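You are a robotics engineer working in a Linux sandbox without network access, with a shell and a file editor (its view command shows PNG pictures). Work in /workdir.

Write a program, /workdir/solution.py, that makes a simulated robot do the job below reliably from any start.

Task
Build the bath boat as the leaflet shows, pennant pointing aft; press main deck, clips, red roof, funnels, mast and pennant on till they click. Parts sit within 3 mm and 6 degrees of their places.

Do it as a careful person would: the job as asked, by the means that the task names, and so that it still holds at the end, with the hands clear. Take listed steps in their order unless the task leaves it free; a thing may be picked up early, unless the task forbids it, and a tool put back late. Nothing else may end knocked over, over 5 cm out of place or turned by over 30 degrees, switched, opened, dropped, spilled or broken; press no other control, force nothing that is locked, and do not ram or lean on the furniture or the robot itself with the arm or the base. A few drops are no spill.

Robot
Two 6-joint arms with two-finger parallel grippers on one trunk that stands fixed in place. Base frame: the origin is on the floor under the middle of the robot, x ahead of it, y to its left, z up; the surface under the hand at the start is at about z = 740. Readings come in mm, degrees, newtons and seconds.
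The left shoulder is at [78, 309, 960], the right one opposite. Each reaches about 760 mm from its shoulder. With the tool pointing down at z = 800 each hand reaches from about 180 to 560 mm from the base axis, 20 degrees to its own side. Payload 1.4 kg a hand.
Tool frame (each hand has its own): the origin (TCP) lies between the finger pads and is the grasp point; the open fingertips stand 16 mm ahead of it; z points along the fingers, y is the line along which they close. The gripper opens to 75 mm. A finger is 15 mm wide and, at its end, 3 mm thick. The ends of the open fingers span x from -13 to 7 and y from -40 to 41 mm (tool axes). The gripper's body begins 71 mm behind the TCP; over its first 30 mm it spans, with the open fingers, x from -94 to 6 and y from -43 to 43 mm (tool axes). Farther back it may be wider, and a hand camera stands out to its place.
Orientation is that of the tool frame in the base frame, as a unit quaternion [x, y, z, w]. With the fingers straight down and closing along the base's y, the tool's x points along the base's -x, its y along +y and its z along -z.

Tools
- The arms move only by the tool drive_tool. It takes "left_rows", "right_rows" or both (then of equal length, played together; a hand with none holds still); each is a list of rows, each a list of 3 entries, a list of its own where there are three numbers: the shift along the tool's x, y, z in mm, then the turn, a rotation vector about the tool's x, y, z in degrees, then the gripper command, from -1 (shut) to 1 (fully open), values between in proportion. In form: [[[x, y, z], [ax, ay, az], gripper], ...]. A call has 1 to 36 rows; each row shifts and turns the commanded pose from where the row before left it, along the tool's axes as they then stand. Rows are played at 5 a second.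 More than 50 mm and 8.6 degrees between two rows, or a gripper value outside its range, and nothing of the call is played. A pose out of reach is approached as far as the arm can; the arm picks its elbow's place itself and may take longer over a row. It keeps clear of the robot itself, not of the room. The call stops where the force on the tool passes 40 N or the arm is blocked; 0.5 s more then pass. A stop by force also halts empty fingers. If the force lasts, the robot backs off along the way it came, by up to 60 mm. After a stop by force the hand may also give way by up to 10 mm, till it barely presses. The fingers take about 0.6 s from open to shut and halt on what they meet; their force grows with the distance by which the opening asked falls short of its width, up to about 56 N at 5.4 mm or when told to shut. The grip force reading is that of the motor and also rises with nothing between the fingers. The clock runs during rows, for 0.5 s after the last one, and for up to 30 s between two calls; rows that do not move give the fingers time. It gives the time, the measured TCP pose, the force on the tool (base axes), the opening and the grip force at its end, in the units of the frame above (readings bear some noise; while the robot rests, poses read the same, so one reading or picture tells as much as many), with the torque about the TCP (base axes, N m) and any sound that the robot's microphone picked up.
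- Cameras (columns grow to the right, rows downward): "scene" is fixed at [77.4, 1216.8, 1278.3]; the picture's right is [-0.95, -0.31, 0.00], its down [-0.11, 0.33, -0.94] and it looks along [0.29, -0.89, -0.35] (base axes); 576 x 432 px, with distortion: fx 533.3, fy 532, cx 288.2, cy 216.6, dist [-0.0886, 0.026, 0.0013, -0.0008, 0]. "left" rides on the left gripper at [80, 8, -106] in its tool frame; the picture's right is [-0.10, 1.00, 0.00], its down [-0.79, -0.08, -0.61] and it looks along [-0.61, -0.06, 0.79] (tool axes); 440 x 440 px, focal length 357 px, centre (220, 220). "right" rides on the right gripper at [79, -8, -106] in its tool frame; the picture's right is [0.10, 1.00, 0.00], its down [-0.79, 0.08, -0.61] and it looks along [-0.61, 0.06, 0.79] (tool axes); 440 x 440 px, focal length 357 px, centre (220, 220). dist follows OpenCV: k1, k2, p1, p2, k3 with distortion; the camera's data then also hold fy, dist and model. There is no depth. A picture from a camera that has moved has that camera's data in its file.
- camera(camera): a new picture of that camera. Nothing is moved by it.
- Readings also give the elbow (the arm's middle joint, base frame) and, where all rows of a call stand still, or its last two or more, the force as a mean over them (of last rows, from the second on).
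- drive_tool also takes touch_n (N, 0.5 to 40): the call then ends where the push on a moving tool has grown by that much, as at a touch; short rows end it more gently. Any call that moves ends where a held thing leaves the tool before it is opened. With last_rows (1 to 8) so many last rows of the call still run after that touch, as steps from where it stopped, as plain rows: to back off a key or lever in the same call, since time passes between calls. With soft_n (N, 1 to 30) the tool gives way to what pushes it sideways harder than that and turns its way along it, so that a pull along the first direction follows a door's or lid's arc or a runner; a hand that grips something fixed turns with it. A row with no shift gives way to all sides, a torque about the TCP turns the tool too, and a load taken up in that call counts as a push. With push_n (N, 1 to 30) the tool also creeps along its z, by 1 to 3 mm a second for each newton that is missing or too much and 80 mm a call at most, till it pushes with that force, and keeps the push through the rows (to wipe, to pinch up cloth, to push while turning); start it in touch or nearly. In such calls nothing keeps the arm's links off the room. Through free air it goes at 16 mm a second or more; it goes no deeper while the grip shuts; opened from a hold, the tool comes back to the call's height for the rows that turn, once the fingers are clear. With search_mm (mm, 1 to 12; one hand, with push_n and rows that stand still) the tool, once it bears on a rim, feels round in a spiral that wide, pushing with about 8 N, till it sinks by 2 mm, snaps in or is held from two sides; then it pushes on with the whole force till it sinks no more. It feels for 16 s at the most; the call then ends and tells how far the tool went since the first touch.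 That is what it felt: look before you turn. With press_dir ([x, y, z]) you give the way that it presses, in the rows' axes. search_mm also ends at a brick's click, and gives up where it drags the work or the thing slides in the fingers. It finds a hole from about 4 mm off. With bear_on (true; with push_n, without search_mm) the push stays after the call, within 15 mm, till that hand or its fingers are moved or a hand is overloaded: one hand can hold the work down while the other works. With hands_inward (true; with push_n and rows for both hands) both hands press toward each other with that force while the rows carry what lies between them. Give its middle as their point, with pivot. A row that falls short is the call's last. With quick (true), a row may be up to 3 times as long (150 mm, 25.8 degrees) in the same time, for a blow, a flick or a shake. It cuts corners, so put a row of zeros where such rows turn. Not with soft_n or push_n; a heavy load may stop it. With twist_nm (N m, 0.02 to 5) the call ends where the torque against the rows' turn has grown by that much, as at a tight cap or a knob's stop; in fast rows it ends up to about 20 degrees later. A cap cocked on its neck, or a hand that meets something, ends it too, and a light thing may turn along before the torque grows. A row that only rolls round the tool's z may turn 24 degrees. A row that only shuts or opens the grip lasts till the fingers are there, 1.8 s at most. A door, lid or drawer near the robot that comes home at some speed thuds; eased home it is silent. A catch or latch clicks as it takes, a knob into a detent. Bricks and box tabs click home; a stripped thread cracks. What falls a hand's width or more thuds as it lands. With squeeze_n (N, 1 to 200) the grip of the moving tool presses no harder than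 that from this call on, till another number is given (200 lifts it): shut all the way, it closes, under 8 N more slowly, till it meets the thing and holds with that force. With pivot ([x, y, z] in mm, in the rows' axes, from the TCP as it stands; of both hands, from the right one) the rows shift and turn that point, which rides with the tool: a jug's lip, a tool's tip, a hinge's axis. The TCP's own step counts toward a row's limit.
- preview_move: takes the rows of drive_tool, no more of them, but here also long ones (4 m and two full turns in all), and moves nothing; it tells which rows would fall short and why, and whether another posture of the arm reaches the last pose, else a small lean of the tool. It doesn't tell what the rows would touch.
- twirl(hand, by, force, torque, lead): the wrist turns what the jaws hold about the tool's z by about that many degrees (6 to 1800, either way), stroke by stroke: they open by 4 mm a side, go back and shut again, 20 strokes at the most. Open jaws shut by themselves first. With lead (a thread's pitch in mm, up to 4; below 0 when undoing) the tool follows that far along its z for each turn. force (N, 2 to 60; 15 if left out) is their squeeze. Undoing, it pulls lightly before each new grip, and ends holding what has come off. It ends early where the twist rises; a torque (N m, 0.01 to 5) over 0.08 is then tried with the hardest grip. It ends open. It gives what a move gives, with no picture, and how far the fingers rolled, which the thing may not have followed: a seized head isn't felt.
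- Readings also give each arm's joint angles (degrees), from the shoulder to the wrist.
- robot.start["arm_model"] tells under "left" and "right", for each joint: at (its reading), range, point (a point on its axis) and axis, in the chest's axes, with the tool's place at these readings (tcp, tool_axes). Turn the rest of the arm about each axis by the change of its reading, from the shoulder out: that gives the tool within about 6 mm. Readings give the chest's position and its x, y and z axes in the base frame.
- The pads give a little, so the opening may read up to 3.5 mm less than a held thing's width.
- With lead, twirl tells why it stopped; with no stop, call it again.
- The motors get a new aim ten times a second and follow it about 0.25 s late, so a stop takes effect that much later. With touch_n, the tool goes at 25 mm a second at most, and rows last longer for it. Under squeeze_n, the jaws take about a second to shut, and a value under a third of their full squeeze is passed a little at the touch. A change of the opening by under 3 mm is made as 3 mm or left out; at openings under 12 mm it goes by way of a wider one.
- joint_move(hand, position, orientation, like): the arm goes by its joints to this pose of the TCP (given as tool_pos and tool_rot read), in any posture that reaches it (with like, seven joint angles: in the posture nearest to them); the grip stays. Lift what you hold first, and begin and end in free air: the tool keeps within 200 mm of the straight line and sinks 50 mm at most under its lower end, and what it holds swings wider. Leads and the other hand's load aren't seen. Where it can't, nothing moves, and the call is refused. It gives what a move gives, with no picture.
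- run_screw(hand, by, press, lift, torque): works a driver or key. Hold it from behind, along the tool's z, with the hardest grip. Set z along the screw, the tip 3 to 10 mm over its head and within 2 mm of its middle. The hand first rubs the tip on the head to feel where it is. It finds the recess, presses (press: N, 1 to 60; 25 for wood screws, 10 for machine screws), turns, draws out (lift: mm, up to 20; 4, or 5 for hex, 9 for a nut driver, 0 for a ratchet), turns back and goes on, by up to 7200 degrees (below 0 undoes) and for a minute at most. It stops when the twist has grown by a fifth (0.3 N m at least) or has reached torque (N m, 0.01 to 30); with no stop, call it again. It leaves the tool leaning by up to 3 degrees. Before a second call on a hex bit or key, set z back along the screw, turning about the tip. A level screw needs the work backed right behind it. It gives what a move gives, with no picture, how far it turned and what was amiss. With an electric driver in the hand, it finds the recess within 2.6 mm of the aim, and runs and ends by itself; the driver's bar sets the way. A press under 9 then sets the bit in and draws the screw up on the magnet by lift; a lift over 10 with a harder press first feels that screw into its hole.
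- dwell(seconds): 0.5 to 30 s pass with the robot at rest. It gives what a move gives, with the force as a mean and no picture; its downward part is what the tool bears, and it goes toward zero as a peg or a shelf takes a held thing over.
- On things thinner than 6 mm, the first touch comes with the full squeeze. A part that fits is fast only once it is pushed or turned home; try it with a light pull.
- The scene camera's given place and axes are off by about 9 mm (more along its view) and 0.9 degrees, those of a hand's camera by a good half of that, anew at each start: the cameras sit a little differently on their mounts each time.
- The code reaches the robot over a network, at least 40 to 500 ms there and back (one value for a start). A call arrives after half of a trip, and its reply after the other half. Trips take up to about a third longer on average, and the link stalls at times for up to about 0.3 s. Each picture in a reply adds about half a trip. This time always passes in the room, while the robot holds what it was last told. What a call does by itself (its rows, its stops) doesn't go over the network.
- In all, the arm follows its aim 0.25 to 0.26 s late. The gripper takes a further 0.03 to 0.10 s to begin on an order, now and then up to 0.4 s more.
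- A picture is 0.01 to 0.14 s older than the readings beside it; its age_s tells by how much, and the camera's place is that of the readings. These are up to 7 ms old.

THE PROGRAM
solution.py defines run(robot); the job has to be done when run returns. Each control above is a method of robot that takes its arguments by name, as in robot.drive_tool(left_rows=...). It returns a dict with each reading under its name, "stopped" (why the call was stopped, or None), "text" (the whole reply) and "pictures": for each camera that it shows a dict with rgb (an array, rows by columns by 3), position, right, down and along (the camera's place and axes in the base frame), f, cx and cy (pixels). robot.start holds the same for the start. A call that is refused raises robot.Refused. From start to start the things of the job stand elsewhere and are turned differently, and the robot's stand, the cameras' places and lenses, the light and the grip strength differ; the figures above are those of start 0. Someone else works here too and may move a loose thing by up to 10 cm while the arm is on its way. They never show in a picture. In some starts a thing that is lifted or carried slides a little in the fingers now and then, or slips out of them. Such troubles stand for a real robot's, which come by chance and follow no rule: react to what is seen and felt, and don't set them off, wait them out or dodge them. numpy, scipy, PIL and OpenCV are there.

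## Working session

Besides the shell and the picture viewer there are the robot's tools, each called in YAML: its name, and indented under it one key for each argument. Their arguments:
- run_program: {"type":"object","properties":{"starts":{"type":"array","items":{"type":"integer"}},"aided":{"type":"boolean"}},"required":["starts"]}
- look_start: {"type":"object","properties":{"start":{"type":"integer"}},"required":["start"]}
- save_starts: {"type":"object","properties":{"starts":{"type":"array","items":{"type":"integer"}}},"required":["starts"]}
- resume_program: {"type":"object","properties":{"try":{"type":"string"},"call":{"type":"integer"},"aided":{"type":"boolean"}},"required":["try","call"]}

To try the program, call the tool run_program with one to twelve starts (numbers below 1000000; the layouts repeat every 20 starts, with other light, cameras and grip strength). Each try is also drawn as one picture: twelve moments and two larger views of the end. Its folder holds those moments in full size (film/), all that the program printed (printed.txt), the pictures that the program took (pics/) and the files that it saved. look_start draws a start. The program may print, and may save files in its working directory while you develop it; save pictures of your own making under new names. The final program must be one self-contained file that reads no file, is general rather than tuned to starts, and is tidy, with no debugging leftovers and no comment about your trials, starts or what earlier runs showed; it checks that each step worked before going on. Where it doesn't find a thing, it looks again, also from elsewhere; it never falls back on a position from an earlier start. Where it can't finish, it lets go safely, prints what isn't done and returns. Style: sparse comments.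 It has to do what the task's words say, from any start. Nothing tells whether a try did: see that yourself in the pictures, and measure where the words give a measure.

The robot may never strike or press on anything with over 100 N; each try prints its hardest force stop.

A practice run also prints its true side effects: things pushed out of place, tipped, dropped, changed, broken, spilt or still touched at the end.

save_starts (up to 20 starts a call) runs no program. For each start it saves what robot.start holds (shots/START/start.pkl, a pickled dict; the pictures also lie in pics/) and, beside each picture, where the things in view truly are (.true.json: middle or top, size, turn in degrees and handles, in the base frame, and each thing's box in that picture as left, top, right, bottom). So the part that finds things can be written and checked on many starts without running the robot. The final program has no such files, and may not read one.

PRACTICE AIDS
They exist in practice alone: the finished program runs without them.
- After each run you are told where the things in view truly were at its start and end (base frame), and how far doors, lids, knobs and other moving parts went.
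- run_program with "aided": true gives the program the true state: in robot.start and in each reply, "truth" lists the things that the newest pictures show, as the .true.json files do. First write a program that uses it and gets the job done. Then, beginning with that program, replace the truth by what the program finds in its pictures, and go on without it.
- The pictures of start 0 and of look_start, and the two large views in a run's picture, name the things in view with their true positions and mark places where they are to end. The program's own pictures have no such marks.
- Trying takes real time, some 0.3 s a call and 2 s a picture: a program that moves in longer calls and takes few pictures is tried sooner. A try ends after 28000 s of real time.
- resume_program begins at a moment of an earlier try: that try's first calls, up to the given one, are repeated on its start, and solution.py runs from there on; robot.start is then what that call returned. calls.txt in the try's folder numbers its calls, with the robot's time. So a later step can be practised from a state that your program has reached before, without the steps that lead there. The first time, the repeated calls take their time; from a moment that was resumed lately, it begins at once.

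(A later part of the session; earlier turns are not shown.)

```bash
cd /workdir; cat src/world.py
```

```text
from kin import *

# Doubts of an arm's readings: joint offsets, shift of its base, sag, place of the fingers, play of the joints.
ARM_DOUBT = np.r_[0.6, 1.0, 1.0, 2.5, 1.5, 2.0, 8.0, 3.0, 3.0, 0.7, 0.7, 1.2, 1.5, [1.0] * 3, [0.4] * 3, [0.13] * 6]
LOOSE, FALLEN = (30, 30, 0.5, 0.4, 0.4, 30), (30, 30, 3, 4, 4, 30)
SLIP, JOLT, ASKEW = (3, 0.3, 3, 1.5, 8, 1.5), (4, 4, 1, 1, 1, 2), (4, 4, 3, 5, 5, 6)
GOOD_FIT, FIRST_FIT, SURE_FIT = 0.38, 0.5, 0.72


def spread(T, sigma, frame=None):
    """Covariance, in the frame T, of moves along the base's axes or along those of another frame."""
    B = adjoint(inv(T) @ (pose(p=T[:3, 3]) if frame is None else frame))
    return B * np.square(sigma) @ B.T


class Frame:
    pose = np.eye(4)

    def lever(self, size):
        return np.zeros((6, size))


TABLE_TOP = Frame()


class Thing:
    def __init__(self, kind, key, first):
        self.kind, self.key, self.slot = kind, key, slice(first, first + 6)
        self.shape = SHAPES[kind]
        self.parent, self.local = None, np.eye(4)
        self.placed, self.handled, self.fallen, self.trust = False, False, False, 0.0
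        self.least_share = 0.3 if self.shape.radius > 100 else 0.6

    @property
    def pose(self):
        return self.parent.pose @ self.local

    @property
    def centre(self):
        return apply(self.pose, self.shape.centre)

    def lever(self, size):
        """How the pose, in its own frame, follows the estimated quantities."""
        M = adjoint(inv(self.local)) @ self.parent.lever(size)
        M[:, self.slot] += np.eye(6)
        return M

    def adjust(self, step):
        self.local = self.local @ twist(step[self.slot])

    def rests_on(self, other):
        return self is other or isinstance(self.parent, Thing) and self.parent.rests_on(other)

    def meets(self, shape, T):
        between = inv(self.pose) @ T
        return any((np.abs(apply(place, a.skin[::5]) - b.centre) < np.ptp(b.V, axis=0) / 2).all(1).mean() > 0.04
                   for a, b, place in ((shape, self.shape, between), (self.shape, shape, inv(between))))


class Hand:
    """Where a hand truly is: its reading, put right by the estimated errors of its arm."""

    def __init__(self, side, first):
        self.side, self.slot = side, slice(first, first + len(ARM_DOUBT))
        self.errors = np.zeros(len(ARM_DOUBT))
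        self.read = self.pose = self.mount = self.given_mount = np.eye(4)
        self.opening = 75.0
        self.warmth = np.zeros(1)

    def loads(self, T):
        axes, points, _ = posture(self.side, T)
        return axes, points, (np.cross(apply(T, [-40, 0, -110]) - points, -UP) * axes).sum(1)[1:5] / 300

    def truly(self, T):
        axes, points, load = self.loads(T)
        e = self.errors
        T = bent(T, axes, points, e[:6] + e[19:] + np.r_[0, load * e[9:13], 0])
        return pose(p=e[6:9]) @ T @ twist(e[13:19])

    def reading_for(self, T):
        read = T
        for _ in range(4):
            read = read @ twist(untwist(inv(self.truly(read)) @ T))
        return read

    def lever(self, size):
        axes, points, load = self.loads(self.read)
        R = self.read[:3, :3]
        J = np.c_[np.radians(np.cross(axes, self.read[:3, 3] - points)) @ R, axes @ R].T
        M = np.zeros((6, size))
        M[:, self.slot] = np.hstack([J, np.r_[R.T, np.zeros((3, 3))], J[:, 1:5] * load, np.eye(6), J])
        return M

    def adjust(self, step):
        self.errors = self.errors + step[self.slot]
        self.pose = self.truly(self.read)


class World:
    """Kalman filter over the errors of both arms and the poses of all parts."""

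    def __init__(self):
        n = len(ARM_DOUBT)
        self.hands = {'left': Hand('left', 0), 'right': Hand('right', n)}
        kinds = ['hull'] + [step.kind for step in STEPS]
        self.things = [Thing(kind, f'{kind} {i}', 2 * n + 6 * i) for i, kind in enumerate(kinds)]
        self.hull, self.stands = self.things[0], np.zeros((0, 3))
        self.size = 2 * n + 6 * len(kinds)
        self.cov = np.diag(np.r_[ARM_DOUBT, ARM_DOUBT, np.zeros(6 * len(kinds))] ** 2)

    def known(self):
        return [thing for thing in self.things if thing.parent]

    def boat(self):
        return [thing for thing in self.known() if thing.rests_on(self.hull)]

    def note(self, hand, read):
        """Take a new reading; the farther the arm went, the less is known of its play."""
        moved = norm(untwist(inv(hand.read) @ read) * [1, 1, 1, 4, 4, 4])
        if moved > 0.4:
            keep, play = np.exp(-moved / 12), np.arange(hand.slot.stop - 6, hand.slot.stop)
            hand.errors[-6:] *= keep
            self.cov[play] *= keep
            self.cov[:, play] *= keep
            drift = (0.015 * ARM_DOUBT[:-6]) ** 2 * min(moved, 300) / 100
            self.cov[hand.slot, hand.slot] += np.diag(np.r_[drift, (1 - keep ** 2) * ARM_DOUBT[-6:] ** 2])
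        hand.read, hand.pose = read, hand.truly(read)

    def doubt(self, thing, sigma, frame=None):
        self.cov[thing.slot, thing.slot] += spread(thing.pose, sigma, frame)

    def put(self, thing, parent, T, sigma, frame=None):
        thing.parent, thing.local = parent, inv(parent.pose) @ T
        self.cov[thing.slot], self.cov[:, thing.slot] = 0, 0
        self.doubt(thing, sigma, frame)

    def relative(self, thing, other):
        """Pose of a thing as seen from a hand or another thing, its lever and its covariance."""
        T = inv(other.pose) @ thing.pose
        M = thing.lever(self.size) - adjoint(inv(T)) @ other.lever(self.size)
        return T, M, M @ self.cov @ M.T + 1e-6 * np.eye(6)

    def fuse(self, thing, hand, seen, H):
        for _ in range(2):
            T, M, S = self.relative(thing, hand)
            step = self.cov @ M.T @ np.linalg.solve(S, untwist(inv(T) @ seen))
            for item in self.known() + list(self.hands.values()):
                item.adjust(step)
        gain = M @ self.cov
        self.cov = self.cov - gain.T @ np.linalg.solve(np.eye(6) + H @ S, H) @ gain
        self.cov = (self.cov + self.cov.T) / 2


class Fit:
    def __init__(self, T, H=None, score=0.0, points=0, strain=0.0, extent=1.0):
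        self.T, self.H, self.score, self.points, self.strain = T, H, score, points, strain
        self.good = score > GOOD_FIT and strain < 40
        self.merit = score * np.exp(-0.005 * strain) * np.sqrt(extent)
        self.evidence = points * (score - 0.45)


class View:
    """One picture of a hand's camera, and the fitting of parts to it."""

    def __init__(self, world, hand, rgb):
        if len(hand.warmth) < 20000:
            hand.warmth = np.r_[hand.warmth, warmth_of(rgb)]
        self.world, self.hand, self.picture = world, hand, Picture(rgb, np.median(hand.warmth))
        self.gripper = gripper_shape(hand.opening), inv(hand.mount)
        self.seen, self.missed = {}, set()

    def from_base(self):
        return inv(self.hand.pose @ self.hand.mount)

    def scene(self):
        C = self.from_base()
        return {'gripper': self.gripper, **{t.key: (t.shape, C @ t.pose) for t in self.world.known()}}

    def edges(self, group, T, scene):
        """The visible edge points of things that move as one, in the frame of the first, which is at T."""
        places = [inv(group[0].pose) @ thing.pose for thing in group] if group[1:] else [np.eye(4)]
        scene = {**scene, **{thing.key: (thing.shape, T @ place) for thing, place in zip(group, places)}}
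        step = np.clip(group[0].shape.radius * FOCAL / max(T[2, 3], 50) / 25, 2.0, 5.0)
        tables = [visible_edges(thing.key, scene, self.from_base()[:3, 2], step) for thing in group]
        for s, place in zip(tables, places):
            s['P'] = apply(place, s['P'])
        return {key: np.concatenate([s[key] for s in tables]) for key in tables[0]}

    def starts(self, s, T, S):
        """Poses to fit from: the best places on a grid over the directions in which the prior is widest."""
        s = pick(s, slice(None, None, len(s['P']) // 130 + 1))
        uv = project(apply(T, s['P']))
        axes = np.linalg.cholesky(S).T
        moves = np.array([project(apply(T @ twist(0.01 * v), s['P'])) - uv for v in axes]) / 0.01
        across = (moves * s['n']).sum(2)
        ways = np.linalg.svd(across)[0].T
        spreads = np.percentile(np.abs(ways @ across), 92, axis=1)
        grids = [np.arange(-n, n + 1) * step / max(spread, 0.1)
                 for spread, step, most in zip(spreads, (2.5, 2.5, 5), (16, 16, 2))
                 for n in [int(min(2.5 * spread / step, most))]]
        steps = np.stack(np.meshgrid(*grids), -1).reshape(-1, 3)
        steps = steps[norm(steps) < 3]
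        score = self.picture.agreement(s, uv[:, None] + np.einsum('gk,knd->ngd', steps @ ways[:3], moves, optimize=True))
        score *= np.exp(-0.025 * norm(steps) ** 2)
        found, least = [], 0.8 * score.max()
        while len(found) < 3 and score.max() > least:
            best = steps[score.argmax()]
            found.append(T @ twist(best @ ways[:3] @ axes))
            score[norm((steps - best) * spreads[:3]) < 6] = 0
        return found, max(min(spreads[0], 2.5), spreads[3])

    def refine(self, group, T, prior, S, scene, reaches, expected):
        stiffness, s, laid = np.linalg.inv(S), None, T
        for reach in reaches:
            if s is None or np.abs(project(apply(T, s['P'])) - project(apply(laid, s['P']))).max() > 3:
                s, laid = self.edges(group, T, scene), T
                if len(s['P']) < 12:
                    return Fit(T)
            offset, strength = self.picture.match(s, project(apply(T, s['P'])), reach)
            H, g = edge_terms(s, T, offset, edge_weight(offset, strength, reach), group[0].kind not in SYMMETRY)
            T = T @ twist(np.linalg.solve(H + stiffness, g + stiffness @ untwist(inv(T) @ prior)))
        weight = np.where(s['inner'] == s['outer'], 0.5, 1.0)
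        score = np.average(strength * np.exp(-0.5 * (offset / 1.1) ** 2), weights=weight)
        error = untwist(inv(prior) @ T)
        return Fit(T, H, score, len(offset), error @ stiffness @ error, min(len(offset) / expected, 1))

    def fit(self, group, prior, S, scene, near=False):
        """The pose near a prior one (camera frame, covariance S) at which the edges match best."""
        s = self.edges(group, prior, scene)
        if len(s['P']) < 12:
            return Fit(prior)
        starts, slack = ([], 2) if near else self.starts(s, prior, S)
        reaches = [r for r in (9, 6, 4) if r < 2.5 * slack] + [3, 2, 2]
        fits = [self.refine(group, T, prior, S, scene, reaches, len(s['P'])) for T in starts or [prior]]
        best = max(fits, key=lambda fit: fit.merit)
        if 0.3 < best.score < SURE_FIT:
            fits.append(self.refine(group, best.T, prior, S, scene, (12, 9, 9, 6, 4, 3, 2, 2), len(s['P'])))
        return max(fits, key=lambda fit: fit.merit)

    def follow(self, thing, jolts=(), riders=(), near=False):
        """Fit a thing where it is expected; with jolts (covariances), also try whether it has been shifted."""
        T, _, S = self.world.relative(thing, self.hand)
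        group, prior, scene = [thing, *riders], inv(self.hand.mount) @ T, self.scene()
        fit, shifted = self.fit(group, prior, S, scene, near), 0
        for jolt, doubtful in zip(jolts if fit.points else (), (0.8, 0.5)):
            other = self.fit(group, prior, S + jolt, scene) if fit.merit < doubtful else fit
            if other.good and other.merit > 1.1 * fit.merit and other.points > 25:
                fit, shifted = other, jolt
        if fit.good or thing.parent is self.hand and fit.score > 0.25 and fit.strain < 12:
            loose = thing.parent is TABLE_TOP and thing is not self.world.hull
            blur = 0.4 if riders else 12 * max(SURE_FIT - fit.score, 0) * loose
            H = np.linalg.solve(np.eye(6) + fit.H * np.repeat([blur, blur / 2], 3) ** 2, fit.H)
            self.world.cov[thing.slot, thing.slot] += shifted
            self.world.fuse(thing, self.hand, self.hand.mount @ fit.T, H)
            self.seen[thing] = fit
            self.missed.discard(thing)
        elif thing not in self.seen and fit.points > 25:
            if riders and fit.points > 150 or self.share(thing, prior, scene) > thing.least_share:
                self.missed.add(thing)
        return fit

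    def share(self, thing, T, scene):
        """The part of a thing that lies in the picture and is not hidden."""
        X = apply(T, thing.shape.skin[::len(thing.shape.skin) // 60])
        uv = project(X)
        depth = cast(uv, {key: item for key, item in scene.items() if key != thing.key})[0]
        return (in_frame(uv) & (depth > X[:, 2] - 2)).mean()

    def showing(self, things):
        """Those of the things that lie in the picture, the largest first."""
        def size(thing):
            T = self.from_base() @ thing.pose
            uv = np.clip(project(apply(T, thing.shape.V)), 0, SIDE)
            return np.ptp(uv, axis=0).prod() * (apply(T, thing.shape.centre)[2] > 20 - 0.5 * thing.shape.radius)

        return sorted((thing for thing in things if size(thing) > 400), key=size, reverse=True)

    def follow_boat(self, suspects):
        world, hull = self.world, self.world.hull
        riders = [t for t in world.boat() if t.placed and t not in suspects and t.kind != 'wheel']
        world.doubt(hull, (0.3, 0.3, 0, 0, 0, 0.2))
        T, _, S = world.relative(hull, self.hand)
        here = self.fit([hull, *riders], inv(self.hand.mount) @ T, S, self.scene())
        if here.merit < 0.65 and (here.points > 100 or not hull.trust):
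            guess, there = self.relocate([hull, *riders])
            if there.score > max(FIRST_FIT, 1.2 * here.score) and there.points > max(100, here.points / 2):
                if self.adopt(hull, guess, there, riders):
                    return
        self.follow(hull, [spread(hull.pose, JOLT)], self.showing(riders))

    def follow_all(self, suspects=()):
        """Fit all known things: first the load, then the boat as a whole, then the rest."""
        world, hull, grip = self.world, self.world.hull, self.hand.pose @ at(*FINGERTIP)
        for thing in world.things:
            if thing.parent is self.hand:
                world.doubt(thing, np.multiply(SLIP, 0.08), grip)
                self.follow(thing, [spread(thing.pose, np.multiply(SLIP, k), grip) for k in (1, 2.5)])
        if hull.parent and (self.showing([hull]) or not hull.trust):
            self.follow_boat(suspects)
        for thing in self.showing(world.known()):
            if thing.parent is TABLE_TOP and thing is not hull:
                world.doubt(thing, (0.15, 0.15, 0, 0, 0, 12 / thing.shape.radius))
            elif not (thing.rests_on(hull) and hull in self.seen and world.boat()[1:]):
                continue
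            if thing.kind == 'wheel':
                world.doubt(thing, (0, 0, 0, 0, 6, 0), thing.pose)
            self.follow(thing, [spread(thing.pose, np.multiply(ASKEW, k)) for k in (1, 2) if thing in suspects])

    def rate(self):
        """Trust a thing as far as it fits; one that is missed twice is forgotten."""
        for thing in self.world.known():
            if thing in self.seen:
                score = self.seen[thing].score
                thing.trust = max((thing.trust + score) / 2, thing.trust - 0.04) if thing.trust else score
            elif thing in self.missed and thing.parent is TABLE_TOP:
                if not thing.trust and thing is not self.world.hull:
                    thing.parent = None
                thing.trust = 0.0

    def relocate(self, group):
        """Look for the boat, with all that is on it, round its last place: a guess, and the fit from it."""
        C, hull, scene = self.from_base(), group[0], self.scene()
        points = np.vstack([apply(thing.pose, thing.shape.skin[::9]) for thing in group])
        X = apply(C, points)
        depth, _, colour, _ = cast(project(X), {thing.key: scene[thing.key] for thing in group})
        use = (np.abs(depth - X[:, 2]) < 2) & (colour != COLOURS.index('tan'))
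        local, colour = apply(inv(hull.pose), points[use]), colour[use]
        hidden = [item for key, item in scene.items() if key not in [thing.key for thing in group]]
        like = self.picture.like - self.picture.like.mean((1, 2), keepdims=True) - 0.3
        like *= 1 - np.max([silhouette(*item) for item in hidden], 0)
        options = []
        for dx, dy, turn in product(range(-120, 121, 8), range(-120, 121, 8), (-8, 0, 8)):
            T = pose(p=(dx, dy, 0)) @ hull.pose @ at(yaw=turn)
            uv = project(apply(C @ T, local))
            inside = in_frame(uv)
            x, y = uv[inside].astype(int).T
            options.append((like[colour[inside], y, x].sum(), T))
        guesses = []
        for score, T in sorted(options, key=lambda option: -option[0])[:60]:
            if score > 0 and len(guesses) < 3 and all(norm((T - other)[:3, 3]) > 20 for other in guesses):
                guesses.append(T)
        fits = [(T, self.fit(group, C @ T, spread(T, (6, 6, 1.5, 0.7, 0.7, 4)), scene)) for T in guesses]
        return max(fits, key=lambda option: option[1].score, default=(None, Fit(None)))

    def adopt(self, thing, guess, fit, riders=()):
        """Take a thing to rest where a fit puts it, at the height and tilt of the guess, if the picture bears it out."""
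        world, T = self.world, inv(self.from_base()) @ fit.T
        before = thing.parent, thing.local, world.cov.copy()
        centre = apply(guess, thing.shape.centre)
        spot = self.on_plane(project(apply(fit.T, thing.shape.centre)), centre[2])
        world.put(thing, TABLE_TOP, at(*spot, yaw_of(T @ inv(guess))) @ at(*-centre) @ guess,
                  FALLEN if thing.fallen else LOOSE)
        if thing.kind == 'wheel':
            world.doubt(thing, (0, 0, 0, 0, 10, 0), thing.pose)
        if self.follow(thing, riders=self.showing(riders), near=True).good:
            thing.trust = fit.score
            return True
        thing.parent, thing.local, world.cov = before
        return False

    def on_plane(self, uv, z):
        C = self.hand.pose @ self.hand.mount
        ray = C[:3, :3] @ rays(np.asarray(uv, float))
        return C[:3, 3] + ray * (z - C[2, 3]) / min(ray[2], -0.05)

    def guesses(self, thing, rests, free):
        """Poses on the table at which the thing would fill a patch of its colour, best first."""
        shape, C = thing.shape, self.from_base()
        like = cv2.resize(self.picture.like[shape.colours[0]], None, fx=0.5, fy=0.5, interpolation=cv2.INTER_AREA) * free
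        _, _, stats, middles = cv2.connectedComponentsWithStats((like > 0.5).astype(np.uint8))
        like, free = (np.pad(a, 110).astype(np.float32) for a in (like, free))
        found = []
        for patch, (area, middle) in enumerate(zip(stats[1:, 4], middles[1:] * 2 + 0.5)):
            for rest, turns in rests if area > 12 else ():
                centre = apply(rest, shape.centre)
                spot = self.on_plane(middle, centre[2])
                across = shape.radius * FOCAL / 2 / apply(C, spot)[2]
                for yaw in turns if reachable(spot, shape) and across > 6 and 0.08 < area / across ** 2 < 8 else ():
                    T = at(*spot, yaw) @ at(*-centre) @ rest
                    mask = silhouette(shape, C @ T, shape.colours[0], 2)
                    x, y, w, h = cv2.boundingRect(mask)
                    inside = np.pad(mask[y:y + h, x:x + w], 3)
                    around = cv2.dilate(inside, np.ones((7, 7), np.uint8)) - inside
                    m = int(min(0.5 * across + 2, 100))
                    window = np.s_[y + 107 - m:y + 113 + h + m, x + 107 - m:x + 113 + w + m]
                    hit, shown, spill = (cv2.matchTemplate(a[window], b.astype(np.float32), cv2.TM_CCORR)
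                                         for a, b in ((like, inside), (free, inside), (like, around)))
                    score = hit / (np.maximum(shown, 0.5 * inside.sum()) + spill + 0.3 * np.maximum(area - hit, 1))
                    dy, dx = np.unravel_index(score.argmax(), score.shape)
                    moved = self.on_plane(middle + 2 * np.array([dx - m, dy - m]), centre[2])
                    found.append((score.max(), patch, pose(p=moved - spot) @ T))
        best = []
        for score, patch, T in sorted(found, key=lambda f: -f[0]):
            rivals = [other for origin, other in best if origin == patch]
            if score > 0.4 and len(rivals) < 4 and all(np.abs(untwist(inv(T) @ other)).max() > 25 for other in rivals):
                best.append((patch, T))
        return [T for _, T in best[:20]]

    def sightings(self, thing, scene, free):
        """Guesses at a thing that the picture bears out, with their fits.

        Where it might lie on one side or another, the side that accounts for most edges is taken."""
        C, sigma, found = self.from_base(), (5, 5, 3, 4, 4, 7) if thing.fallen else (5, 5, 3, 1.5, 1.5, 7), []
        for side, rests in enumerate(ways_to_lie(thing)):
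            for guess in self.guesses(thing, rests, free):
                fit = self.fit([thing], C @ guess, spread(guess, sigma), scene)
                if fit.score > FIRST_FIT and fit.points >= 40 and self.share(thing, fit.T, scene) > thing.least_share:
                    found.append((side, fit.evidence * (0.9 if side else 1), apply(fit.T, thing.shape.centre), guess, fit))
        return [(guess, fit) for side, evidence, spot, guess, fit in found
                if not any(a != side and b > evidence and norm(c - spot) < thing.shape.radius for a, b, c, *_ in found)]

    def search(self):
        """Look for lost and doubtful things anywhere in the picture; where two claim one spot, the better fit wins."""
        world = self.world
        things = [t for t in world.things if t.trust < SURE_FIT and t.parent in (None, TABLE_TOP)
                  and not (t is world.hull and (t.trust or world.boat()[1:]))]
        scene = {key: item for key, item in self.scene().items() if key not in [thing.key for thing in things]}
        free = 1 - np.max([silhouette(*item, shrink=2) for item in scene.values()], 0)
        kinds = {thing.kind: thing for thing in sorted(things, key=lambda thing: thing.fallen)}
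        claims = [(kind, *sighting) for kind, thing in kinds.items() for sighting in self.sightings(thing, scene, free)]
        for kind, guess, fit in sorted(claims, key=lambda claim: -claim[2].score):
            T = inv(self.from_base()) @ fit.T
            clash = [thing for thing in world.known() if thing.trust and thing.meets(SHAPES[kind], T)]
            thing = min((t for t in things if t.kind == kind),
                        key=lambda t: (t not in clash, t.trust, norm((t.pose - T)[:3, 3]) if t.parent else 150))
            weaker = all(t in things and t.trust < fit.score - 0.08 for t in clash + [thing])
            cradle = (norm(world.stands - apply(T, thing.shape.centre)) < 10).any()
            if weaker and not cradle and reachable(T[:3, 3], thing.shape) and self.adopt(thing, guess, fit):
                for other in set(clash) - {thing}:
                    other.parent, other.trust = None, 0.0
                    self.seen.pop(other, None)


def reachable(spot, shape):
    return spot[0] > 150 and np.hypot(spot[0] - 60, abs(spot[1]) - 300) < 630 + shape.radius / 2


def ways_to_lie(thing):
    """For each side that may be down, the foot first: poses, each with the turns about the vertical to try it at."""
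    kind, shape, period = thing.kind, thing.shape, SYMMETRY.get(thing.kind, 1)
    turns = -90 + wrap(np.arange(0, period, 10), period)
    floor = (TABLE + TRAY) / 2
    T = at(z=floor - shape.V[:, 2].min() if thing.fallen else STAND_HEIGHT.get(kind, TRAY))
    ways = [[(T @ pose(rot('y', roll)), turns) for roll in ((-20, 0, 20) if kind == 'wheel' else (0,))]]
    if thing.fallen and kind not in ('hull', 'wheel'):
        sides = [rot('z', a)[:, 0] for a in range(0, period, 90)] + [UP] * (kind in SYMMETRY)
        sides = [shape.falls_on(side) for side in sides]
        for down in np.unique(np.round(np.array(sides) * [1, kind in SYMMETRY, 1], 2), axis=0):
            R = Rotation.align_vectors([-UP], [down])[0].as_matrix()
            ways += [[(shape.laid(R, floor * UP), np.arange(0, 360, 10))]] * bool(down[2] > -0.9)
    return ways


def find_mount(mount, pictures):
    """The camera's place on the hand, from the outline of the fingers at several openings."""
    T, stiffness = inv(mount), np.diag(np.array([6, 6, 6, 0.6, 0.6, 0.6]) ** -2.0)
    camera = adjoint(inv(mount))
    stiffness = camera.T @ stiffness @ camera
    for reach in (30, 24, 18, 12, 8, 6, 4, 3, 2, 2):
        H, g, scores = stiffness, stiffness @ untwist(inv(T) @ inv(mount)), []
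        for picture, opening in pictures:
            s = visible_edges('gripper', {'gripper': (gripper_shape(opening), T)}, np.zeros(3))
            s = pick(s, s['outline'] & (s['sharp'][:, 2] > -40))
            offset, strength = picture.match(s, project(apply(T, s['P'])), reach)
            terms = edge_terms(s, T, offset, edge_weight(offset, strength, reach))
            H, g = H + terms[0], g + terms[1]
            scores.append((strength * np.exp(-0.5 * offset ** 2)).mean())
        T = T @ twist(np.linalg.solve(H, g))
    return inv(T), np.mean(scores)
```

```bash
cd /workdir; cat src/parts.py src/vis.py
```

```text
from vis import *

TABLE, TRAY = 740.0, 744.6
LYING = pose(rot('x', 90))


def boat_outline(*starboard):
    half = np.array(starboard, float) * [1, -1]
    return np.vstack([half, half[::-1] * [1, -1]])


def inset(outline, by):
    n = unit(np.roll(outline, -1, 0) - outline)[:, ::-1] * [-1, 1]
    m = np.roll(n, 1, 0)
    return outline + by * (n + m) / (1 + (n * m).sum(1))[:, None]


def hull_shape():
    rim = boat_outline((-99.9, 55), (53.9, 55), (99, 44), (129, 25), (141, 8))
    walls = [(5.9, 0), (0, 33.8), (0, 44), (2.4, 44), (2.4, 33), (2.8, 32.5), (8.2, 5)]
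    solids = [loft([level(inset(rim, by), z) for by, z in walls], ['red'] + ['white'] * 3 + ['red'] * 3)]
    for x, length, width in ((-53.8, 55.2, 43.2), (33, 71, 37.5)):
        solids.append(loft([level(rectangle(length - by, width - by, x), z)
                            for by, z in ((0, 5), (0, 11.8), (5.4, 11.8), (5.4, 5))], 'red', closed=True))
    for y in (40, -40):
        for aft, fore, top in ((-141.8, -132.8, 41.7), (-132.8, -123, 25.5), (-123, -99.9, 41.7)):
            solids.append(box(fore - aft, 10, 16.3, top, 'red', (aft + fore) / 2, y))
    return Shape(*solids)


def deck_shape():
    edge = boat_outline((-116.8, 50.8), (32.9, 50.8), (76.8, 40.1), (105.4, 21.9), (116.1, 6.7))
    rings = [lathe([(14.4, 4.3), (14.4, 9.2), (11.8, 9.2), (11.8, 4.3)], 'tan', x, y, closed=True)
             for x, y in ((-98.2, 28.4), (-98.2, -28.4), (65, 0))]
    pegs = [lathe([(r, 4.3), (r, top)], 'tan', x, y, sides=16)
            for x, y, r, top in ((33, 28, 4.8, 15.4), (33, -28, 4.8, 15.4), (98, 0, 3.3, 14.5))]
    return Shape(loft([level(edge, 0), level(edge, 4.3)], 'tan'),
                 box(68.2, 41.2, 4.3, 19.7, 'tan', -32, bevel=1.3), *rings, *pegs)


def wheel_shape():
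    return Shape(*[lathe([(21.9, z), (21.9, z + 3.2)], 'yellow', place=LYING, sides=32) for z in (-33, 29.8)],
                 *[box(3, 41.8, -29.8, 29.8, 'yellow', place=LYING @ at(yaw=a)) for a in (0, 60, 120)],
                 lathe([(4, -46.8), (4, 46.8)], 'steel', place=LYING, sides=12))


def sailor_shape(colour):
    return Shape(lathe([(10.5, 0), (11.1, 16.3), (10.2, 23), (6, 27.1)], colour),
                 lathe([(6, 27.1), (8.5, 32.3), (7.9, 39.5)], 'skin'),
                 lathe([(9.6, 39.5), (9.6, 42.1), (6, 44.8)], 'white'))


def house_shape(length, width, height, sill, lintel, side_panes, end_panes):
    """Panes are given as their width and the places of their middles."""
    return Shape(hood(length, width, height, 3.3, height - 3.3, 'white', bevel=0.5),
                 *[box(side_panes[0], 1, sill, lintel, 'glass', x, s * (width / 2 - 0.4))
                   for x in side_panes[1] for s in (1, -1)],
                 *[box(1, end_panes[0], sill, lintel, 'glass', s * (length / 2 - 0.4), y)
                   for y in end_panes[1] for s in (1, -1)])


def stack(colour, *steps):
    bottoms = [0] + [top for _, top in steps]
    return [lathe([(r, z), (r, top)], colour) for (r, top), z in zip(steps, bottoms)]


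SHAPES = {
    'hull': hull_shape(),
    'deck': deck_shape(),
    'wheel': wheel_shape(),
    'motor': Shape(box(48, 36, 0, 22.6, 'green', bevel=3), lathe([(11.5, 22.6), (11.5, 23.4)], 'white')),
    'ballast': Shape(box(61.4, 30.1, 0, 19.7, 'steel', bevel=1.5)),
    'clip': Shape(box(25.4, 11.9, 7.3, 17, 'black', bevel=1.2), box(7.8, 9.4, 0, 7.3, 'black')),
    'cabin': house_shape(76.6, 48.7, 30.9, 9.4, 22.6, (9.9, np.arange(-2, 3) * 13.75), (14.4, (-10.2, 10.2))),
    'sun deck': Shape(hood(83.4, 55.6, 12.2, 3, 6.2, 'blue', bevel=1),
                      box(27, 27, 12.2, 21.5, 'blue', 20.2, bevel=0.6), lathe([(6.7, 12.2), (6.7, 24.3)], 'blue', -21.8)),
    'life ring': Shape(lathe([(13.8, 0), (16.3, 2.5), (16.3, 6.7), (13.8, 9.2), (10.2, 9.2), (7.7, 6.7),
                              (7.7, 2.5), (10.2, 0)], 'orange', closed=True)),
    'wheelhouse': house_shape(35.5, 35.5, 27, 9.2, 18.3, *[(9.8, (-6.9, 6.9))] * 2),
    'roof': Shape(hood(42.3, 42.3, 12, 3, 6.2, 'red', bevel=0.5)),
    'orange sailor': sailor_shape('orange'),
    'green sailor': sailor_shape('green'),
    'blue sailor': sailor_shape('blue'),
    'mast': Shape(*stack('brown', (7.8, 12.4), (5.8, 69.8), (3.2, 82.4))),
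    'funnel': Shape(lathe([(10, 0), (10, 36), (10, 46), (10, 56)], ['yellow', 'red', 'yellow', 'yellow']),
                    lathe([(5.5, 56), (5.5, 65.4)], 'yellow')),
    'pennant': Shape(lathe([(7, 0), (7, 18.1), (5.1, 20.3)], 'pink'),
                     loft([level([[-6, 2.5], [-6, 19.2], [-33, 11.3]], z) for z in (-1.5, 1.5)], 'pink', place=LYING)),
    'crown': Shape(lathe([(12.3, 0), (12.3, 13.4), (6, 13.4), (6, 0)], 'black', closed=True)),
}

CRADLE = Shape(*[box(24, 12, -30, 12, 'tray', 0, y) for y in (40, -40)])

# Turns about the upright axis that leave a part looking the same; the parts not listed are round.
SYMMETRY = {'hull': 360, 'deck': 360, 'sun deck': 360, 'pennant': 360, 'wheelhouse': 90, 'roof': 90,
            'wheel': 180, 'motor': 180, 'ballast': 180, 'clip': 180, 'cabin': 180}
LOOSE_ON_TOP = ('life ring', 'orange sailor', 'green sailor', 'blue sailor', 'crown')
SHOULDERED = ('deck', 'mast')  # held just above a shoulder, so that sliding fingers still press
STAND_HEIGHT = {'hull': TABLE, 'wheel': 774.4, 'clip': 747.0}

# The leaflet's steps: name, kind, what carries it, its place there, how deep it engages, whether it clicks.
Step = namedtuple('Step', 'name kind base place depth clicks')
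STEPS = [Step(*step) for step in (
    ('motor', 'motor', 'hull', (-53.8, 0, 5), 7, False),
    ('ballast', 'ballast', 'hull', (33, 0, 5), 7, False),
    ('deck', 'deck', 'hull', (20.8, 0, 34.8), 9, True),
    ('wheel', 'wheel', 'hull', (-127.9, 0, 29.6), 17, False),
    ('port clip', 'clip', 'hull', (-127.9, 40, 34.5), 8.5, True),
    ('starboard clip', 'clip', 'hull', (-127.9, -40, 34.5), 8.5, True),
    ('cabin', 'cabin', 'deck', (-32, 0, 4.3), 16, False),
    ('sun deck', 'sun deck', 'cabin', (0, 0, 24.8), 6.2, False),
    ('life ring', 'life ring', 'sun deck', (-21.8, 0, 12.2), 12, False),
    ('wheelhouse', 'wheelhouse', 'sun deck', (20.2, 0, 12.2), 9.5, False),
    ('roof', 'roof', 'wheelhouse', (0, 0, 20.8), 6.2, True),
    ('orange sailor', 'orange sailor', 'deck', (65, 0, 4.3), 4.9, False),
    ('green sailor', 'green sailor', 'deck', (-98.2, 28.4, 4.3), 4.9, False),
    ('blue sailor', 'blue sailor', 'deck', (-98.2, -28.4, 4.3), 4.9, False),
    ('mast', 'mast', 'deck', (98, 0, 4.3), 10, True),
    ('port funnel', 'funnel', 'deck', (33, 28, 4.3), 11, True),
    ('starboard funnel', 'funnel', 'deck', (33, -28, 4.3), 11, True),
    ('pennant', 'pennant', 'mast', (0, 0, 69.8), 12.5, True),
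    ('port crown', 'crown', 'port funnel', (0, 0, 56), 9.5, False),
    ('starboard crown', 'crown', 'starboard funnel', (0, 0, 56), 9.5, False),
)]

# Ways to hold a part: where the fingertips go, the width there, and the headings of the hand in the part's frame.
ALONG, ACROSS, AROUND = (90, -90), (0, 180), tuple(range(-180, 180, 15))
GRIPS = {
    'hull': [((-98.6, 0, 33), 8, ALONG), ((-98.7, 0, 40.3), 2.4, ALONG),
             *[((x, y, 40.3), 2.4, ACROSS) for x in (0, -45) for y in (53.8, -53.8)]],
    'motor': [((0, 0, 10), 47.6, ALONG), ((0, 0, 10), 35.6, ACROSS)],
    'ballast': [((0, 0, 10), 61.4, ALONG), ((0, 0, 10), 30.1, ACROSS)],
    'deck': [((-32, 0, 8), 67.6, ALONG), ((-12, 0, 8), 40.8, ACROSS)],
    'wheel': [((0, 0, 10), 3, ALONG)],
    'clip': [((0, y, z), 25.4, ALONG) for z, y in ((10, 0), (10, 3.5), (10, -3.5), (12.5, 5), (12.5, -5))],
    'cabin': [((0, 0, 13), 48.7, ACROSS)],
    'sun deck': [((20, 0, 15), 26.6, ALONG), ((0, 0, 4), 55.3, ACROSS)],
    'life ring': [((0, 0, 2.8), 32.6, AROUND)],
    'wheelhouse': [((0, 0, 12), 35.5, ALONG + ACROSS)],
    'roof': [((0, 0, 3.5), 42.3, ALONG + ACROSS)],
    'mast': [((0, 0, z), 11.6, AROUND) for z in (15.5, 32, 48)],
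    'funnel': [((0, 0, z), 20, AROUND) for z in (24, 38)],
    'pennant': [((0, 0, 4), 14, (0, 15, -15, 180, 165, -165))],
    'crown': [((0, 0, 3), 24.8, AROUND)],
    **{colour + ' sailor': [((0, 0, 9), 22, AROUND)] for colour in ('orange', 'green', 'blue')},
}

# Ways to hold a part that has tumbled: the middle of the grip, its width, and the part's axis along which it closes.
TURNING_GRIPS = {
    'motor': [((0, 0, 11), width, axis) for axis, width in enumerate((47.6, 35.6, 22.6))],
    'ballast': [((0, 0, 10), width, axis) for axis, width in enumerate((61.4, 30.1, 19.7))],
    'wheelhouse': [((0, 0, 13.5), width, axis) for axis, width in enumerate((35.5, 35.5, 27))],
    'roof': [((0, 0, 6), width, axis) for axis, width in enumerate((42.3, 42.3, 12))],
    'clip': [((0, 0, 12), width, axis) for axis, width in enumerate((25.4, 11.9))],
    'cabin': [((0, 0, 15), 48.7, 1), *[((x, y, 15.4), 30.9, 2) for x in (28, -28) for y in (14, -14)]],
    'sun deck': [((20, 0, 19.5), 26.6, 0), *[((x, 0, 6), 55.3, 1) for x in (0, 25, -25)],
                 *[((x, y, 6), 12.2, 2) for x in (34, -34) for y in (21, -21)]],
    'life ring': [((0, 0, 4.6), 32.6, 1)],
    'mast': [((0, 0, 40), 11.6, 1)],
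    'funnel': [((0, 0, 32), 20, 1)],
    'crown': [((0, 0, 6.7), 24.8, 1)],
    **{colour + ' sailor': [((0, 0, 14), 22, 1)] for colour in ('orange', 'green', 'blue')},
}

FINGERTIP, FINGER_END = np.array([0.5, 0.0, 16.0]), np.array([3.2, 0.0, 16.0])
# Sections of a finger in the tool frame: z, near x, far x, inner y, outer y.
FINGER = np.array([[-66, 8.8, -92, 3.0, 22.0], [-53, 8.8, -92, 2.8, 22.0], [-46, 8.8, -68, 2.6, 19.5],
                   [-36, 8.8, -49, 2.0, 15.2], [-24, 8.8, -39.4, 1.5, 10.2], [-12, 8.3, -28.4, 0.7, 6.1],
                   [-2, 8.4, -19.7, 0.1, 4.3], [6, 8.3, -12.7, -0.1, 3.0], [13, 8.0, -5.3, -0.2, 2.0],
                   [16, 5.1, -2.7, 0.1, 1.8]])


def gripper_shape(opening):
    fingers = [loft([level(np.array([[far, inner], [near, inner], [near, outer], [far, outer]])[::s] * [1, s]
                           + [0, s * opening / 2], z) for z, near, far, inner, outer in FINGER], 'finger')
               for s in (1, -1)]
    return Shape(*fingers, box(104, 150, -100, -64, 'finger', -42))
from geo import *

# Hue and its tolerance in degrees, then the ranges of saturation and of value.
PALETTE = {
    'red': (5, 6, 0.68, 1.0, 0.1, 1.0),
    'orange': (27, 6, 0.76, 1.0, 0.25, 1.0),
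    'brown': (26, 7, 0.62, 0.78, 0.12, 0.58),
    'skin': (29, 7, 0.5, 0.76, 0.25, 1.0),
    'tan': (47, 14, 0.3, 0.68, 0.42, 1.0),
    'yellow': (47, 8, 0.7, 1.0, 0.2, 1.0),
    'green': (131, 14, 0.47, 0.8, 0.12, 1.0),
    'blue': (213, 11, 0.6, 1.0, 0.12, 1.0),
    'glass': (198, 22, 0.3, 0.9, 0.1, 0.7),
    'pink': (338, 12, 0.48, 0.78, 0.2, 1.0),
    'white': (0, 180, 0.0, 0.25, 0.48, 1.0),
    'steel': (0, 180, 0.0, 0.22, 0.3, 1.0),
    'black': (0, 180, 0.0, 0.4, 0.0, 0.3),
    'finger': (0, 180, 0.0, 1.0, 0.0, 0.34),
    'tray': (130, 16, 0.24, 0.4, 0.25, 1.0),
}
COLOURS = list(PALETTE)
FOCAL, MIDDLE, SIDE = 356.8, 219.5, 440
GAMMA, DARK = 1.5, 0.12


class Shape:
    """Triangles and edges of a union of solids."""

    def __init__(self, *solids):
        points, tris, edges = [], [], []
        for V, faces, bevel in solids:
            base, sides = sum(map(len, points)), {}
            points.append(V)
            for face, colour in faces:
                normal = unit(np.cross(V[face], np.roll(V[face], -1, 0)).sum(0))
                tris += [(base + np.array([face[0], a, b]), normal, COLOURS.index(colour))
                         for a, b in zip(face[1:], face[2:])]
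                for a, b in zip(face, face[1:] + face[:1]):
                    sides[a, b] = normal, colour
            edges += [(base + a, base + b, *sides[a, b], *sides[b, a], bevel) for a, b in sides if a < b]
        self.V = np.vstack(points)
        self.tris, self.normals, self.colours = map(np.array, zip(*tris))
        self.a, self.b, self.n1, c1, self.n2, c2, self.bevel = map(np.array, zip(*edges))
        self.crease = ((self.n1 * self.n2).sum(1) < 0.82) | (c1 != c2)
        self.centre = (self.V.min(0) + self.V.max(0)) / 2
        self.radius = norm(self.V - self.centre).max()

    @cached_property
    def skin(self):
        """Points spread over the surface, about 3 mm apart."""
        points = []
        for a, b, c in self.V[self.tris]:
            n = int(max(norm(b - a), norm(c - a)) / 2) + 2
            u, v = np.meshgrid(np.linspace(0, 1, n), np.linspace(0, 1, n))
            points.append(a + np.c_[u[u + v < 1.001], v[u + v < 1.001]] @ [b - a, c - a])
        points = np.vstack([self.V] + points)
        return points[np.unique(np.round(points / 2.5), axis=0, return_index=True)[1]]

    @cached_property
    def facets(self):
        """Normals of the convex hull, each divided by its facet's distance from the centre of mass."""
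        planes = ConvexHull(self.V).equations
        return planes[:, :3] / -(planes @ np.r_[self.skin.mean(0), 1])[:, None]

    def falls_on(self, down):
        """The side on which the shape comes to rest when it is let go with a direction downward."""
        for _ in range(4):
            down = self.facets[(self.facets @ down).argmax()]
        return unit(down)

    def laid(self, R, spot):
        """The pose, turned by R, with the middle over a spot and the lowest point at its height."""
        return pose(R, spot - np.r_[R[:2] @ self.centre, (self.V @ R[2]).min()])


def project(X):
    return X[..., :2] / np.maximum(X[..., 2:], 1.0) * FOCAL + MIDDLE


def rays(uv):
    return np.concatenate([(uv - MIDDLE) / FOCAL, np.ones_like(uv[..., :1])], -1)


def in_frame(uv, border=4):
    return ((uv >= border) & (uv <= SIDE - 1 - border)).all(-1)


def cast(uv, scene):
    """Depth, normal, colour and owner of the nearest surface at each pixel; scene maps names to (shape, pose)."""
    D = rays(uv)
    depth, normal = np.full(len(D), 1e5), np.zeros((len(D), 3))
    colour, owner = np.full(len(D), -1), np.full(len(D), '', object)
    for name, (shape, T) in scene.items():
        V = apply(T, shape.V)
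        q = project(V)
        near = np.flatnonzero((uv >= q.min(0)).all(1) & (uv <= q.max(0)).all(1) & (depth > V[:, 2].min()))
        if not len(near):
            continue
        N = shape.normals @ T[:3, :3].T
        d = (N * V[shape.tris[:, 0]]).sum(1)
        front = np.flatnonzero(d < 0)
        P = V[shape.tris[front]]
        W, ray = np.cross(P, np.roll(P, -1, 1)).astype(np.float32), D[near].astype(np.float32)
        i, j = np.nonzero((ray @ W[:, 0].T <= 0) & (ray @ W[:, 1].T <= 0) & (ray @ W[:, 2].T <= 0))
        i, j = near[i], front[j]
        z = d[j] / np.minimum((D[i] * N[j]).sum(1), -1e-9)
        order = np.argsort(-z)
        order = order[z[order] < depth[i[order]]]
        i, j = i[order], j[order]
        depth[i], normal[i], colour[i], owner[i] = z[order], N[j], shape.colours[j], name
    return depth, normal, colour, owner


def edge_points(shape, T, step):
    """Points on the outline and the creases: in the part's frame, with their normals in the picture."""
    eye = inv(T)[:3, 3]
    A, B = shape.V[shape.a], shape.V[shape.b]
    ray = unit(eye - (A + B) / 2)
    f1, f2 = (shape.n1 * ray).sum(1), (shape.n2 * ray).sum(1)
    rim = (f1 > 0) != (f2 > 0)
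    a, b = apply(T, A), apply(T, B)
    use = (rim | (shape.crease & (np.minimum(f1, f2) > 0.1))) & (np.minimum(a[:, 2], b[:, 2]) > 15)
    length = np.minimum(norm(project(a) - project(b)), 900) * use
    count = np.diff(np.r_[0, np.round(np.cumsum(length) / step)]).astype(int)
    e = np.repeat(np.arange(len(A)), count)
    t = (np.arange(len(e)) - np.repeat(np.cumsum(count) - count, count) + 0.5) / count[e]
    P = A[e] + t[:, None] * (B - A)[e]
    mid = unit(shape.n1 + shape.n2)[e]
    side = unit(np.cross((B - A)[e], eye - P))
    side *= np.sign((side * mid).sum(1) + 1e-9)[:, None]
    half = np.maximum((mid * shape.n1[e]).sum(1), 0.5)[:, None]
    rounded = P + shape.bevel[e, None] * (np.where(rim[e, None], side, mid) - mid / half)
    return {'P': rounded, 'sharp': P, 'n': unit((side @ T[:3, :3].T)[:, :2]), 'e': e, 't': t}


def pick(table, rows):
    return {key: value[rows] for key, value in table.items()}


def visible_edges(name, scene, up, step=3.0, gap=1.8):
    """The edge points of one thing that show, with what is expected on their two sides."""
    shape, T = scene[name]
    s = edge_points(shape, T, step)
    s = pick(s, in_frame(project(apply(T, s['P']))))
    X = apply(T, s['sharp'])
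    uv = project(X)
    hits = cast(np.vstack([uv, uv - gap * s['n'], uv + gap * s['n']]), scene)
    depth, normal, colour, owner = (h.reshape(3, len(X), *h.shape[1:]) for h in hits)
    ahead = X[:, 2] - depth
    facing = np.abs((normal[0] * unit(X)).sum(1))
    shows = ahead[0] * np.maximum(facing, 0.25) < 0.7
    shows &= ~((owner[1:] != name) & (ahead[1:] > 4)).any(0) & (owner[1:] == name).any(0)
    flat = (colour[1] == colour[2]) & ((normal[1] * normal[2]).sum(1) > 0.9)
    shows &= ~(flat & (depth[2] - depth[1] < 3))
    s.update(inner=colour[1], outer=colour[2], rise=(normal[2] - normal[1]) @ up - flat,
             outline=(owner[1] == name) & (owner[2] != name))
    return pick(s, shows)


def hsv(image):
    """Hue, value, and a saturation that is freed of the camera's tone curve."""
    top, low = image.max(2), image.min(2)
    return cv2.cvtColor(image, cv2.COLOR_RGB2HSV)[..., 0], 1 - (low + 0.02) * (1.2 - top) / (1.2 - low) / (top + 0.02), top


def warmth_of(rgb):
    """Log ratios of red to blue on the pale green trays: their median tells the colour cast."""
    image = cv2.GaussianBlur(rgb.astype(np.float32) / 255, (0, 0), 1.5)[::4, ::4].copy()
    h, s, v = hsv(image)
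    tray = image[(abs(h - 125) < 45) & (abs(s - 0.32) < 0.13) & (abs(v - 0.6) < 0.28)]
    return np.log(tray[:, 0] / tray[:, 2]) + 0.04


def brightness(colours):
    """What a step in colour is measured against; highlights count less, as the camera flattens them."""
    return (norm(colours) + DARK) * np.clip(2.4 - 2 * np.abs(colours.mean(-1)) ** (1 / GAMMA), 0.45, 1)


class Picture:
    def __init__(self, rgb, warmth=0.0):
        image = rgb.astype(np.float32) / 255
        self.image = image ** GAMMA
        image = cv2.GaussianBlur(image, (0, 0), 0.7)
        gains = np.exp(np.float32([-0.5, 0, 0.5]) * np.float32(warmth) * (1 - image.min(2, keepdims=True) ** 10))
        balanced = np.minimum(image * gains, 1)
        h, s, v = hsv(np.where(image > 0.97, balanced.max(2, keepdims=True), balanced))

        def within(x, low, high, soft):
            return np.exp(-0.5 * (np.maximum(np.maximum(low - x, x - high), 0) / soft) ** 2)

        tint = np.array([within(wrap(h - hue), -span, span, 4) * within(s, s0, s1, 0.045)
                         for hue, span, s0, s1, _, _ in PALETTE.values()])
        glare = within(v, 0.55, 1, 0.06) * np.array([within(wrap(h - hue), -span - 6, span, 4) * (s < s1) * (s0 > 0.45)
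                                                     for hue, span, s0, s1, _, _ in PALETTE.values()])
        tint[[COLOURS.index('white'), COLOURS.index('steel')]] *= 1 - 0.8 * tint[-1] * (v > 0.25)
        self.like = tint * [within(v, v0, v1, 0.06) for *_, v0, v1 in PALETTE.values()]
        shaded = tint * [within(v, v0 / 2, v1, 0.06) for *_, v0, v1 in PALETTE.values()]
        self.maybe = np.maximum(np.max([self.like, 0.8 * shaded, 0.45 * glare], 0), 0.7 * within(v, 0, 0.14, 0.05))
        for shiny, least in ('steel', 0.6), ('black', 0.6 * within(s, 0, 0.2, 0.045)):
            self.maybe[COLOURS.index(shiny)] = np.maximum(self.maybe[COLOURS.index(shiny)], least)
        soft = cv2.GaussianBlur(self.image, (0, 0), 1.3)
        gx, gy = (cv2.Sobel(soft, cv2.CV_32F, *d) / 4 / brightness(soft)[..., None] for d in ((1, 0), (0, 1)))
        self.tensor = np.stack([(gx * gx).sum(2), 2 * (gx * gy).sum(2), (gy * gy).sum(2)], -1)

    def sides(self, s, inside, outside):
        """How well the colours at these places suit the two sides of each edge."""
        def suits(uv, own, other):
            x, y = np.moveaxis(np.clip(np.round(uv), 0, SIDE - 1).astype(int), -1, 0)
            return np.where(own < 0, 1 - 0.7 * self.like[other, y, x], self.maybe[own, y, x])

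        inner, outer = s['inner'][:, None], s['outer'][:, None]
        return (0.2 + 0.8 * suits(inside, inner, outer)) * (0.2 + 0.8 * suits(outside, outer, inner))

    def match(self, s, uv, reach):
        """Offset to the most fitting edge along each normal, and how good that edge is."""
        k = np.arange(-reach - 2, reach + 2.01, 0.5)
        line = uv[:, None] + k[:, None] * s['n'][:, None]
        across = (s['n'][:, ::-1] * [1, -1])[:, None]
        profile = sum(cv2.remap(self.image, (line + o * across).astype(np.float32), None, cv2.INTER_CUBIC,
                                borderMode=cv2.BORDER_REPLICATE) for o in (-1, 0, 1)) / 3
        change = profile[:, 5:-3] - profile[:, 3:-5]
        slope = norm(change)
        contrast = slope / brightness(profile[:, 4:-4])
        shaded = (s['inner'] == s['outer']) & (np.abs(s['rise']) > 0.5)
        wrong_way = shaded[:, None] & (change.sum(2) * s['rise'][:, None] < 0)
        good = np.minimum(contrast / 0.1, np.sqrt(contrast / 0.1)) * self.sides(s, line[:, :-8], line[:, 8:])
        good *= np.where(wrong_way, 0.3, 1.0)
        k = k[4:-4]
        peak = (slope[:, 1:-1] >= slope[:, :-2]) & (slope[:, 1:-1] > slope[:, 2:])
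        score = peak * (good * np.exp(-0.5 * (k / (0.7 * reach)) ** 2))[:, 1:-1]
        i, j = np.arange(len(uv)), score.argmax(1) + 1
        left, top, right = slope[i, j - 1], slope[i, j], slope[i, j + 1]
        fine = np.clip(0.5 * (left - right) / np.minimum(left - 2 * top + right, -1e-6), -1, 1)
        return k[j] + 0.5 * fine, np.minimum(good[i, j], 1.0) * peak[i, j - 1]

    def agreement(self, s, uv):
        """How well the edges lie over real ones, for many layouts uv[point, layout] at once."""
        x, y = np.moveaxis(np.clip(np.round(uv), 0, SIDE - 1).astype(int), -1, 0)
        nx, ny = s['n'].T
        edge = np.einsum('ijk,ik->ij', self.tensor[y, x], np.c_[nx * nx, nx * ny, ny * ny].astype(np.float32))
        step = 2.5 * s['n'][:, None]
        return (np.minimum(np.sqrt(np.abs(edge)) / 0.12, 1) * self.sides(s, uv - step, uv + step)).mean(0)


def edge_terms(s, T, offset, weight, is_round=False):
    """Normal equations for a small move of a thing in its own frame, allowing for a common bias of its edges."""
    X = apply(T, s['P'])
    G = np.c_[s['n'], -(s['n'] * X[:, :2]).sum(1) / X[:, 2]] * FOCAL / X[:, 2:] @ T[:3, :3]
    J = np.c_[G, np.radians(np.cross(s['P'], G)) * [1, 1, not is_round], s['n'], s['outline']]
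    H, g = J.T @ (J * weight[:, None]), J.T @ (weight * offset)
    K = H[:6, 6:] @ np.linalg.inv(H[6:, 6:] + np.diag([40, 40, 12]))
    H, g = H[:6, :6] - K @ H[6:, :6], g[:6] - K @ g[6:]
    limit = np.linalg.inv(np.eye(6) + H * np.repeat([0.1, 0.07], 3) ** 2)
    return limit @ H, limit @ g


def edge_weight(offset, strength, reach):
    scale = 0.35 * reach
    return 0.3 * (strength / (1 + (offset / scale) ** 2) / scale) ** 2


def silhouette(shape, T, colour=None, shrink=1):
    V = apply(T, shape.V)[shape.tris]
    front = ((shape.normals @ T[:3, :3].T * V[:, 0]).sum(1) < 0) & (V[..., 2].min(1) > 10)
    if colour is not None:
        front &= shape.colours == colour
    mask = np.zeros((SIDE // shrink, SIDE // shrink), np.uint8)
    for corners in np.round(((project(V[front]) + 0.5) / shrink - 0.5) * 8).astype(np.int32):
        cv2.fillConvexPoly(mask, corners, 1, shift=3)
    return mask
```

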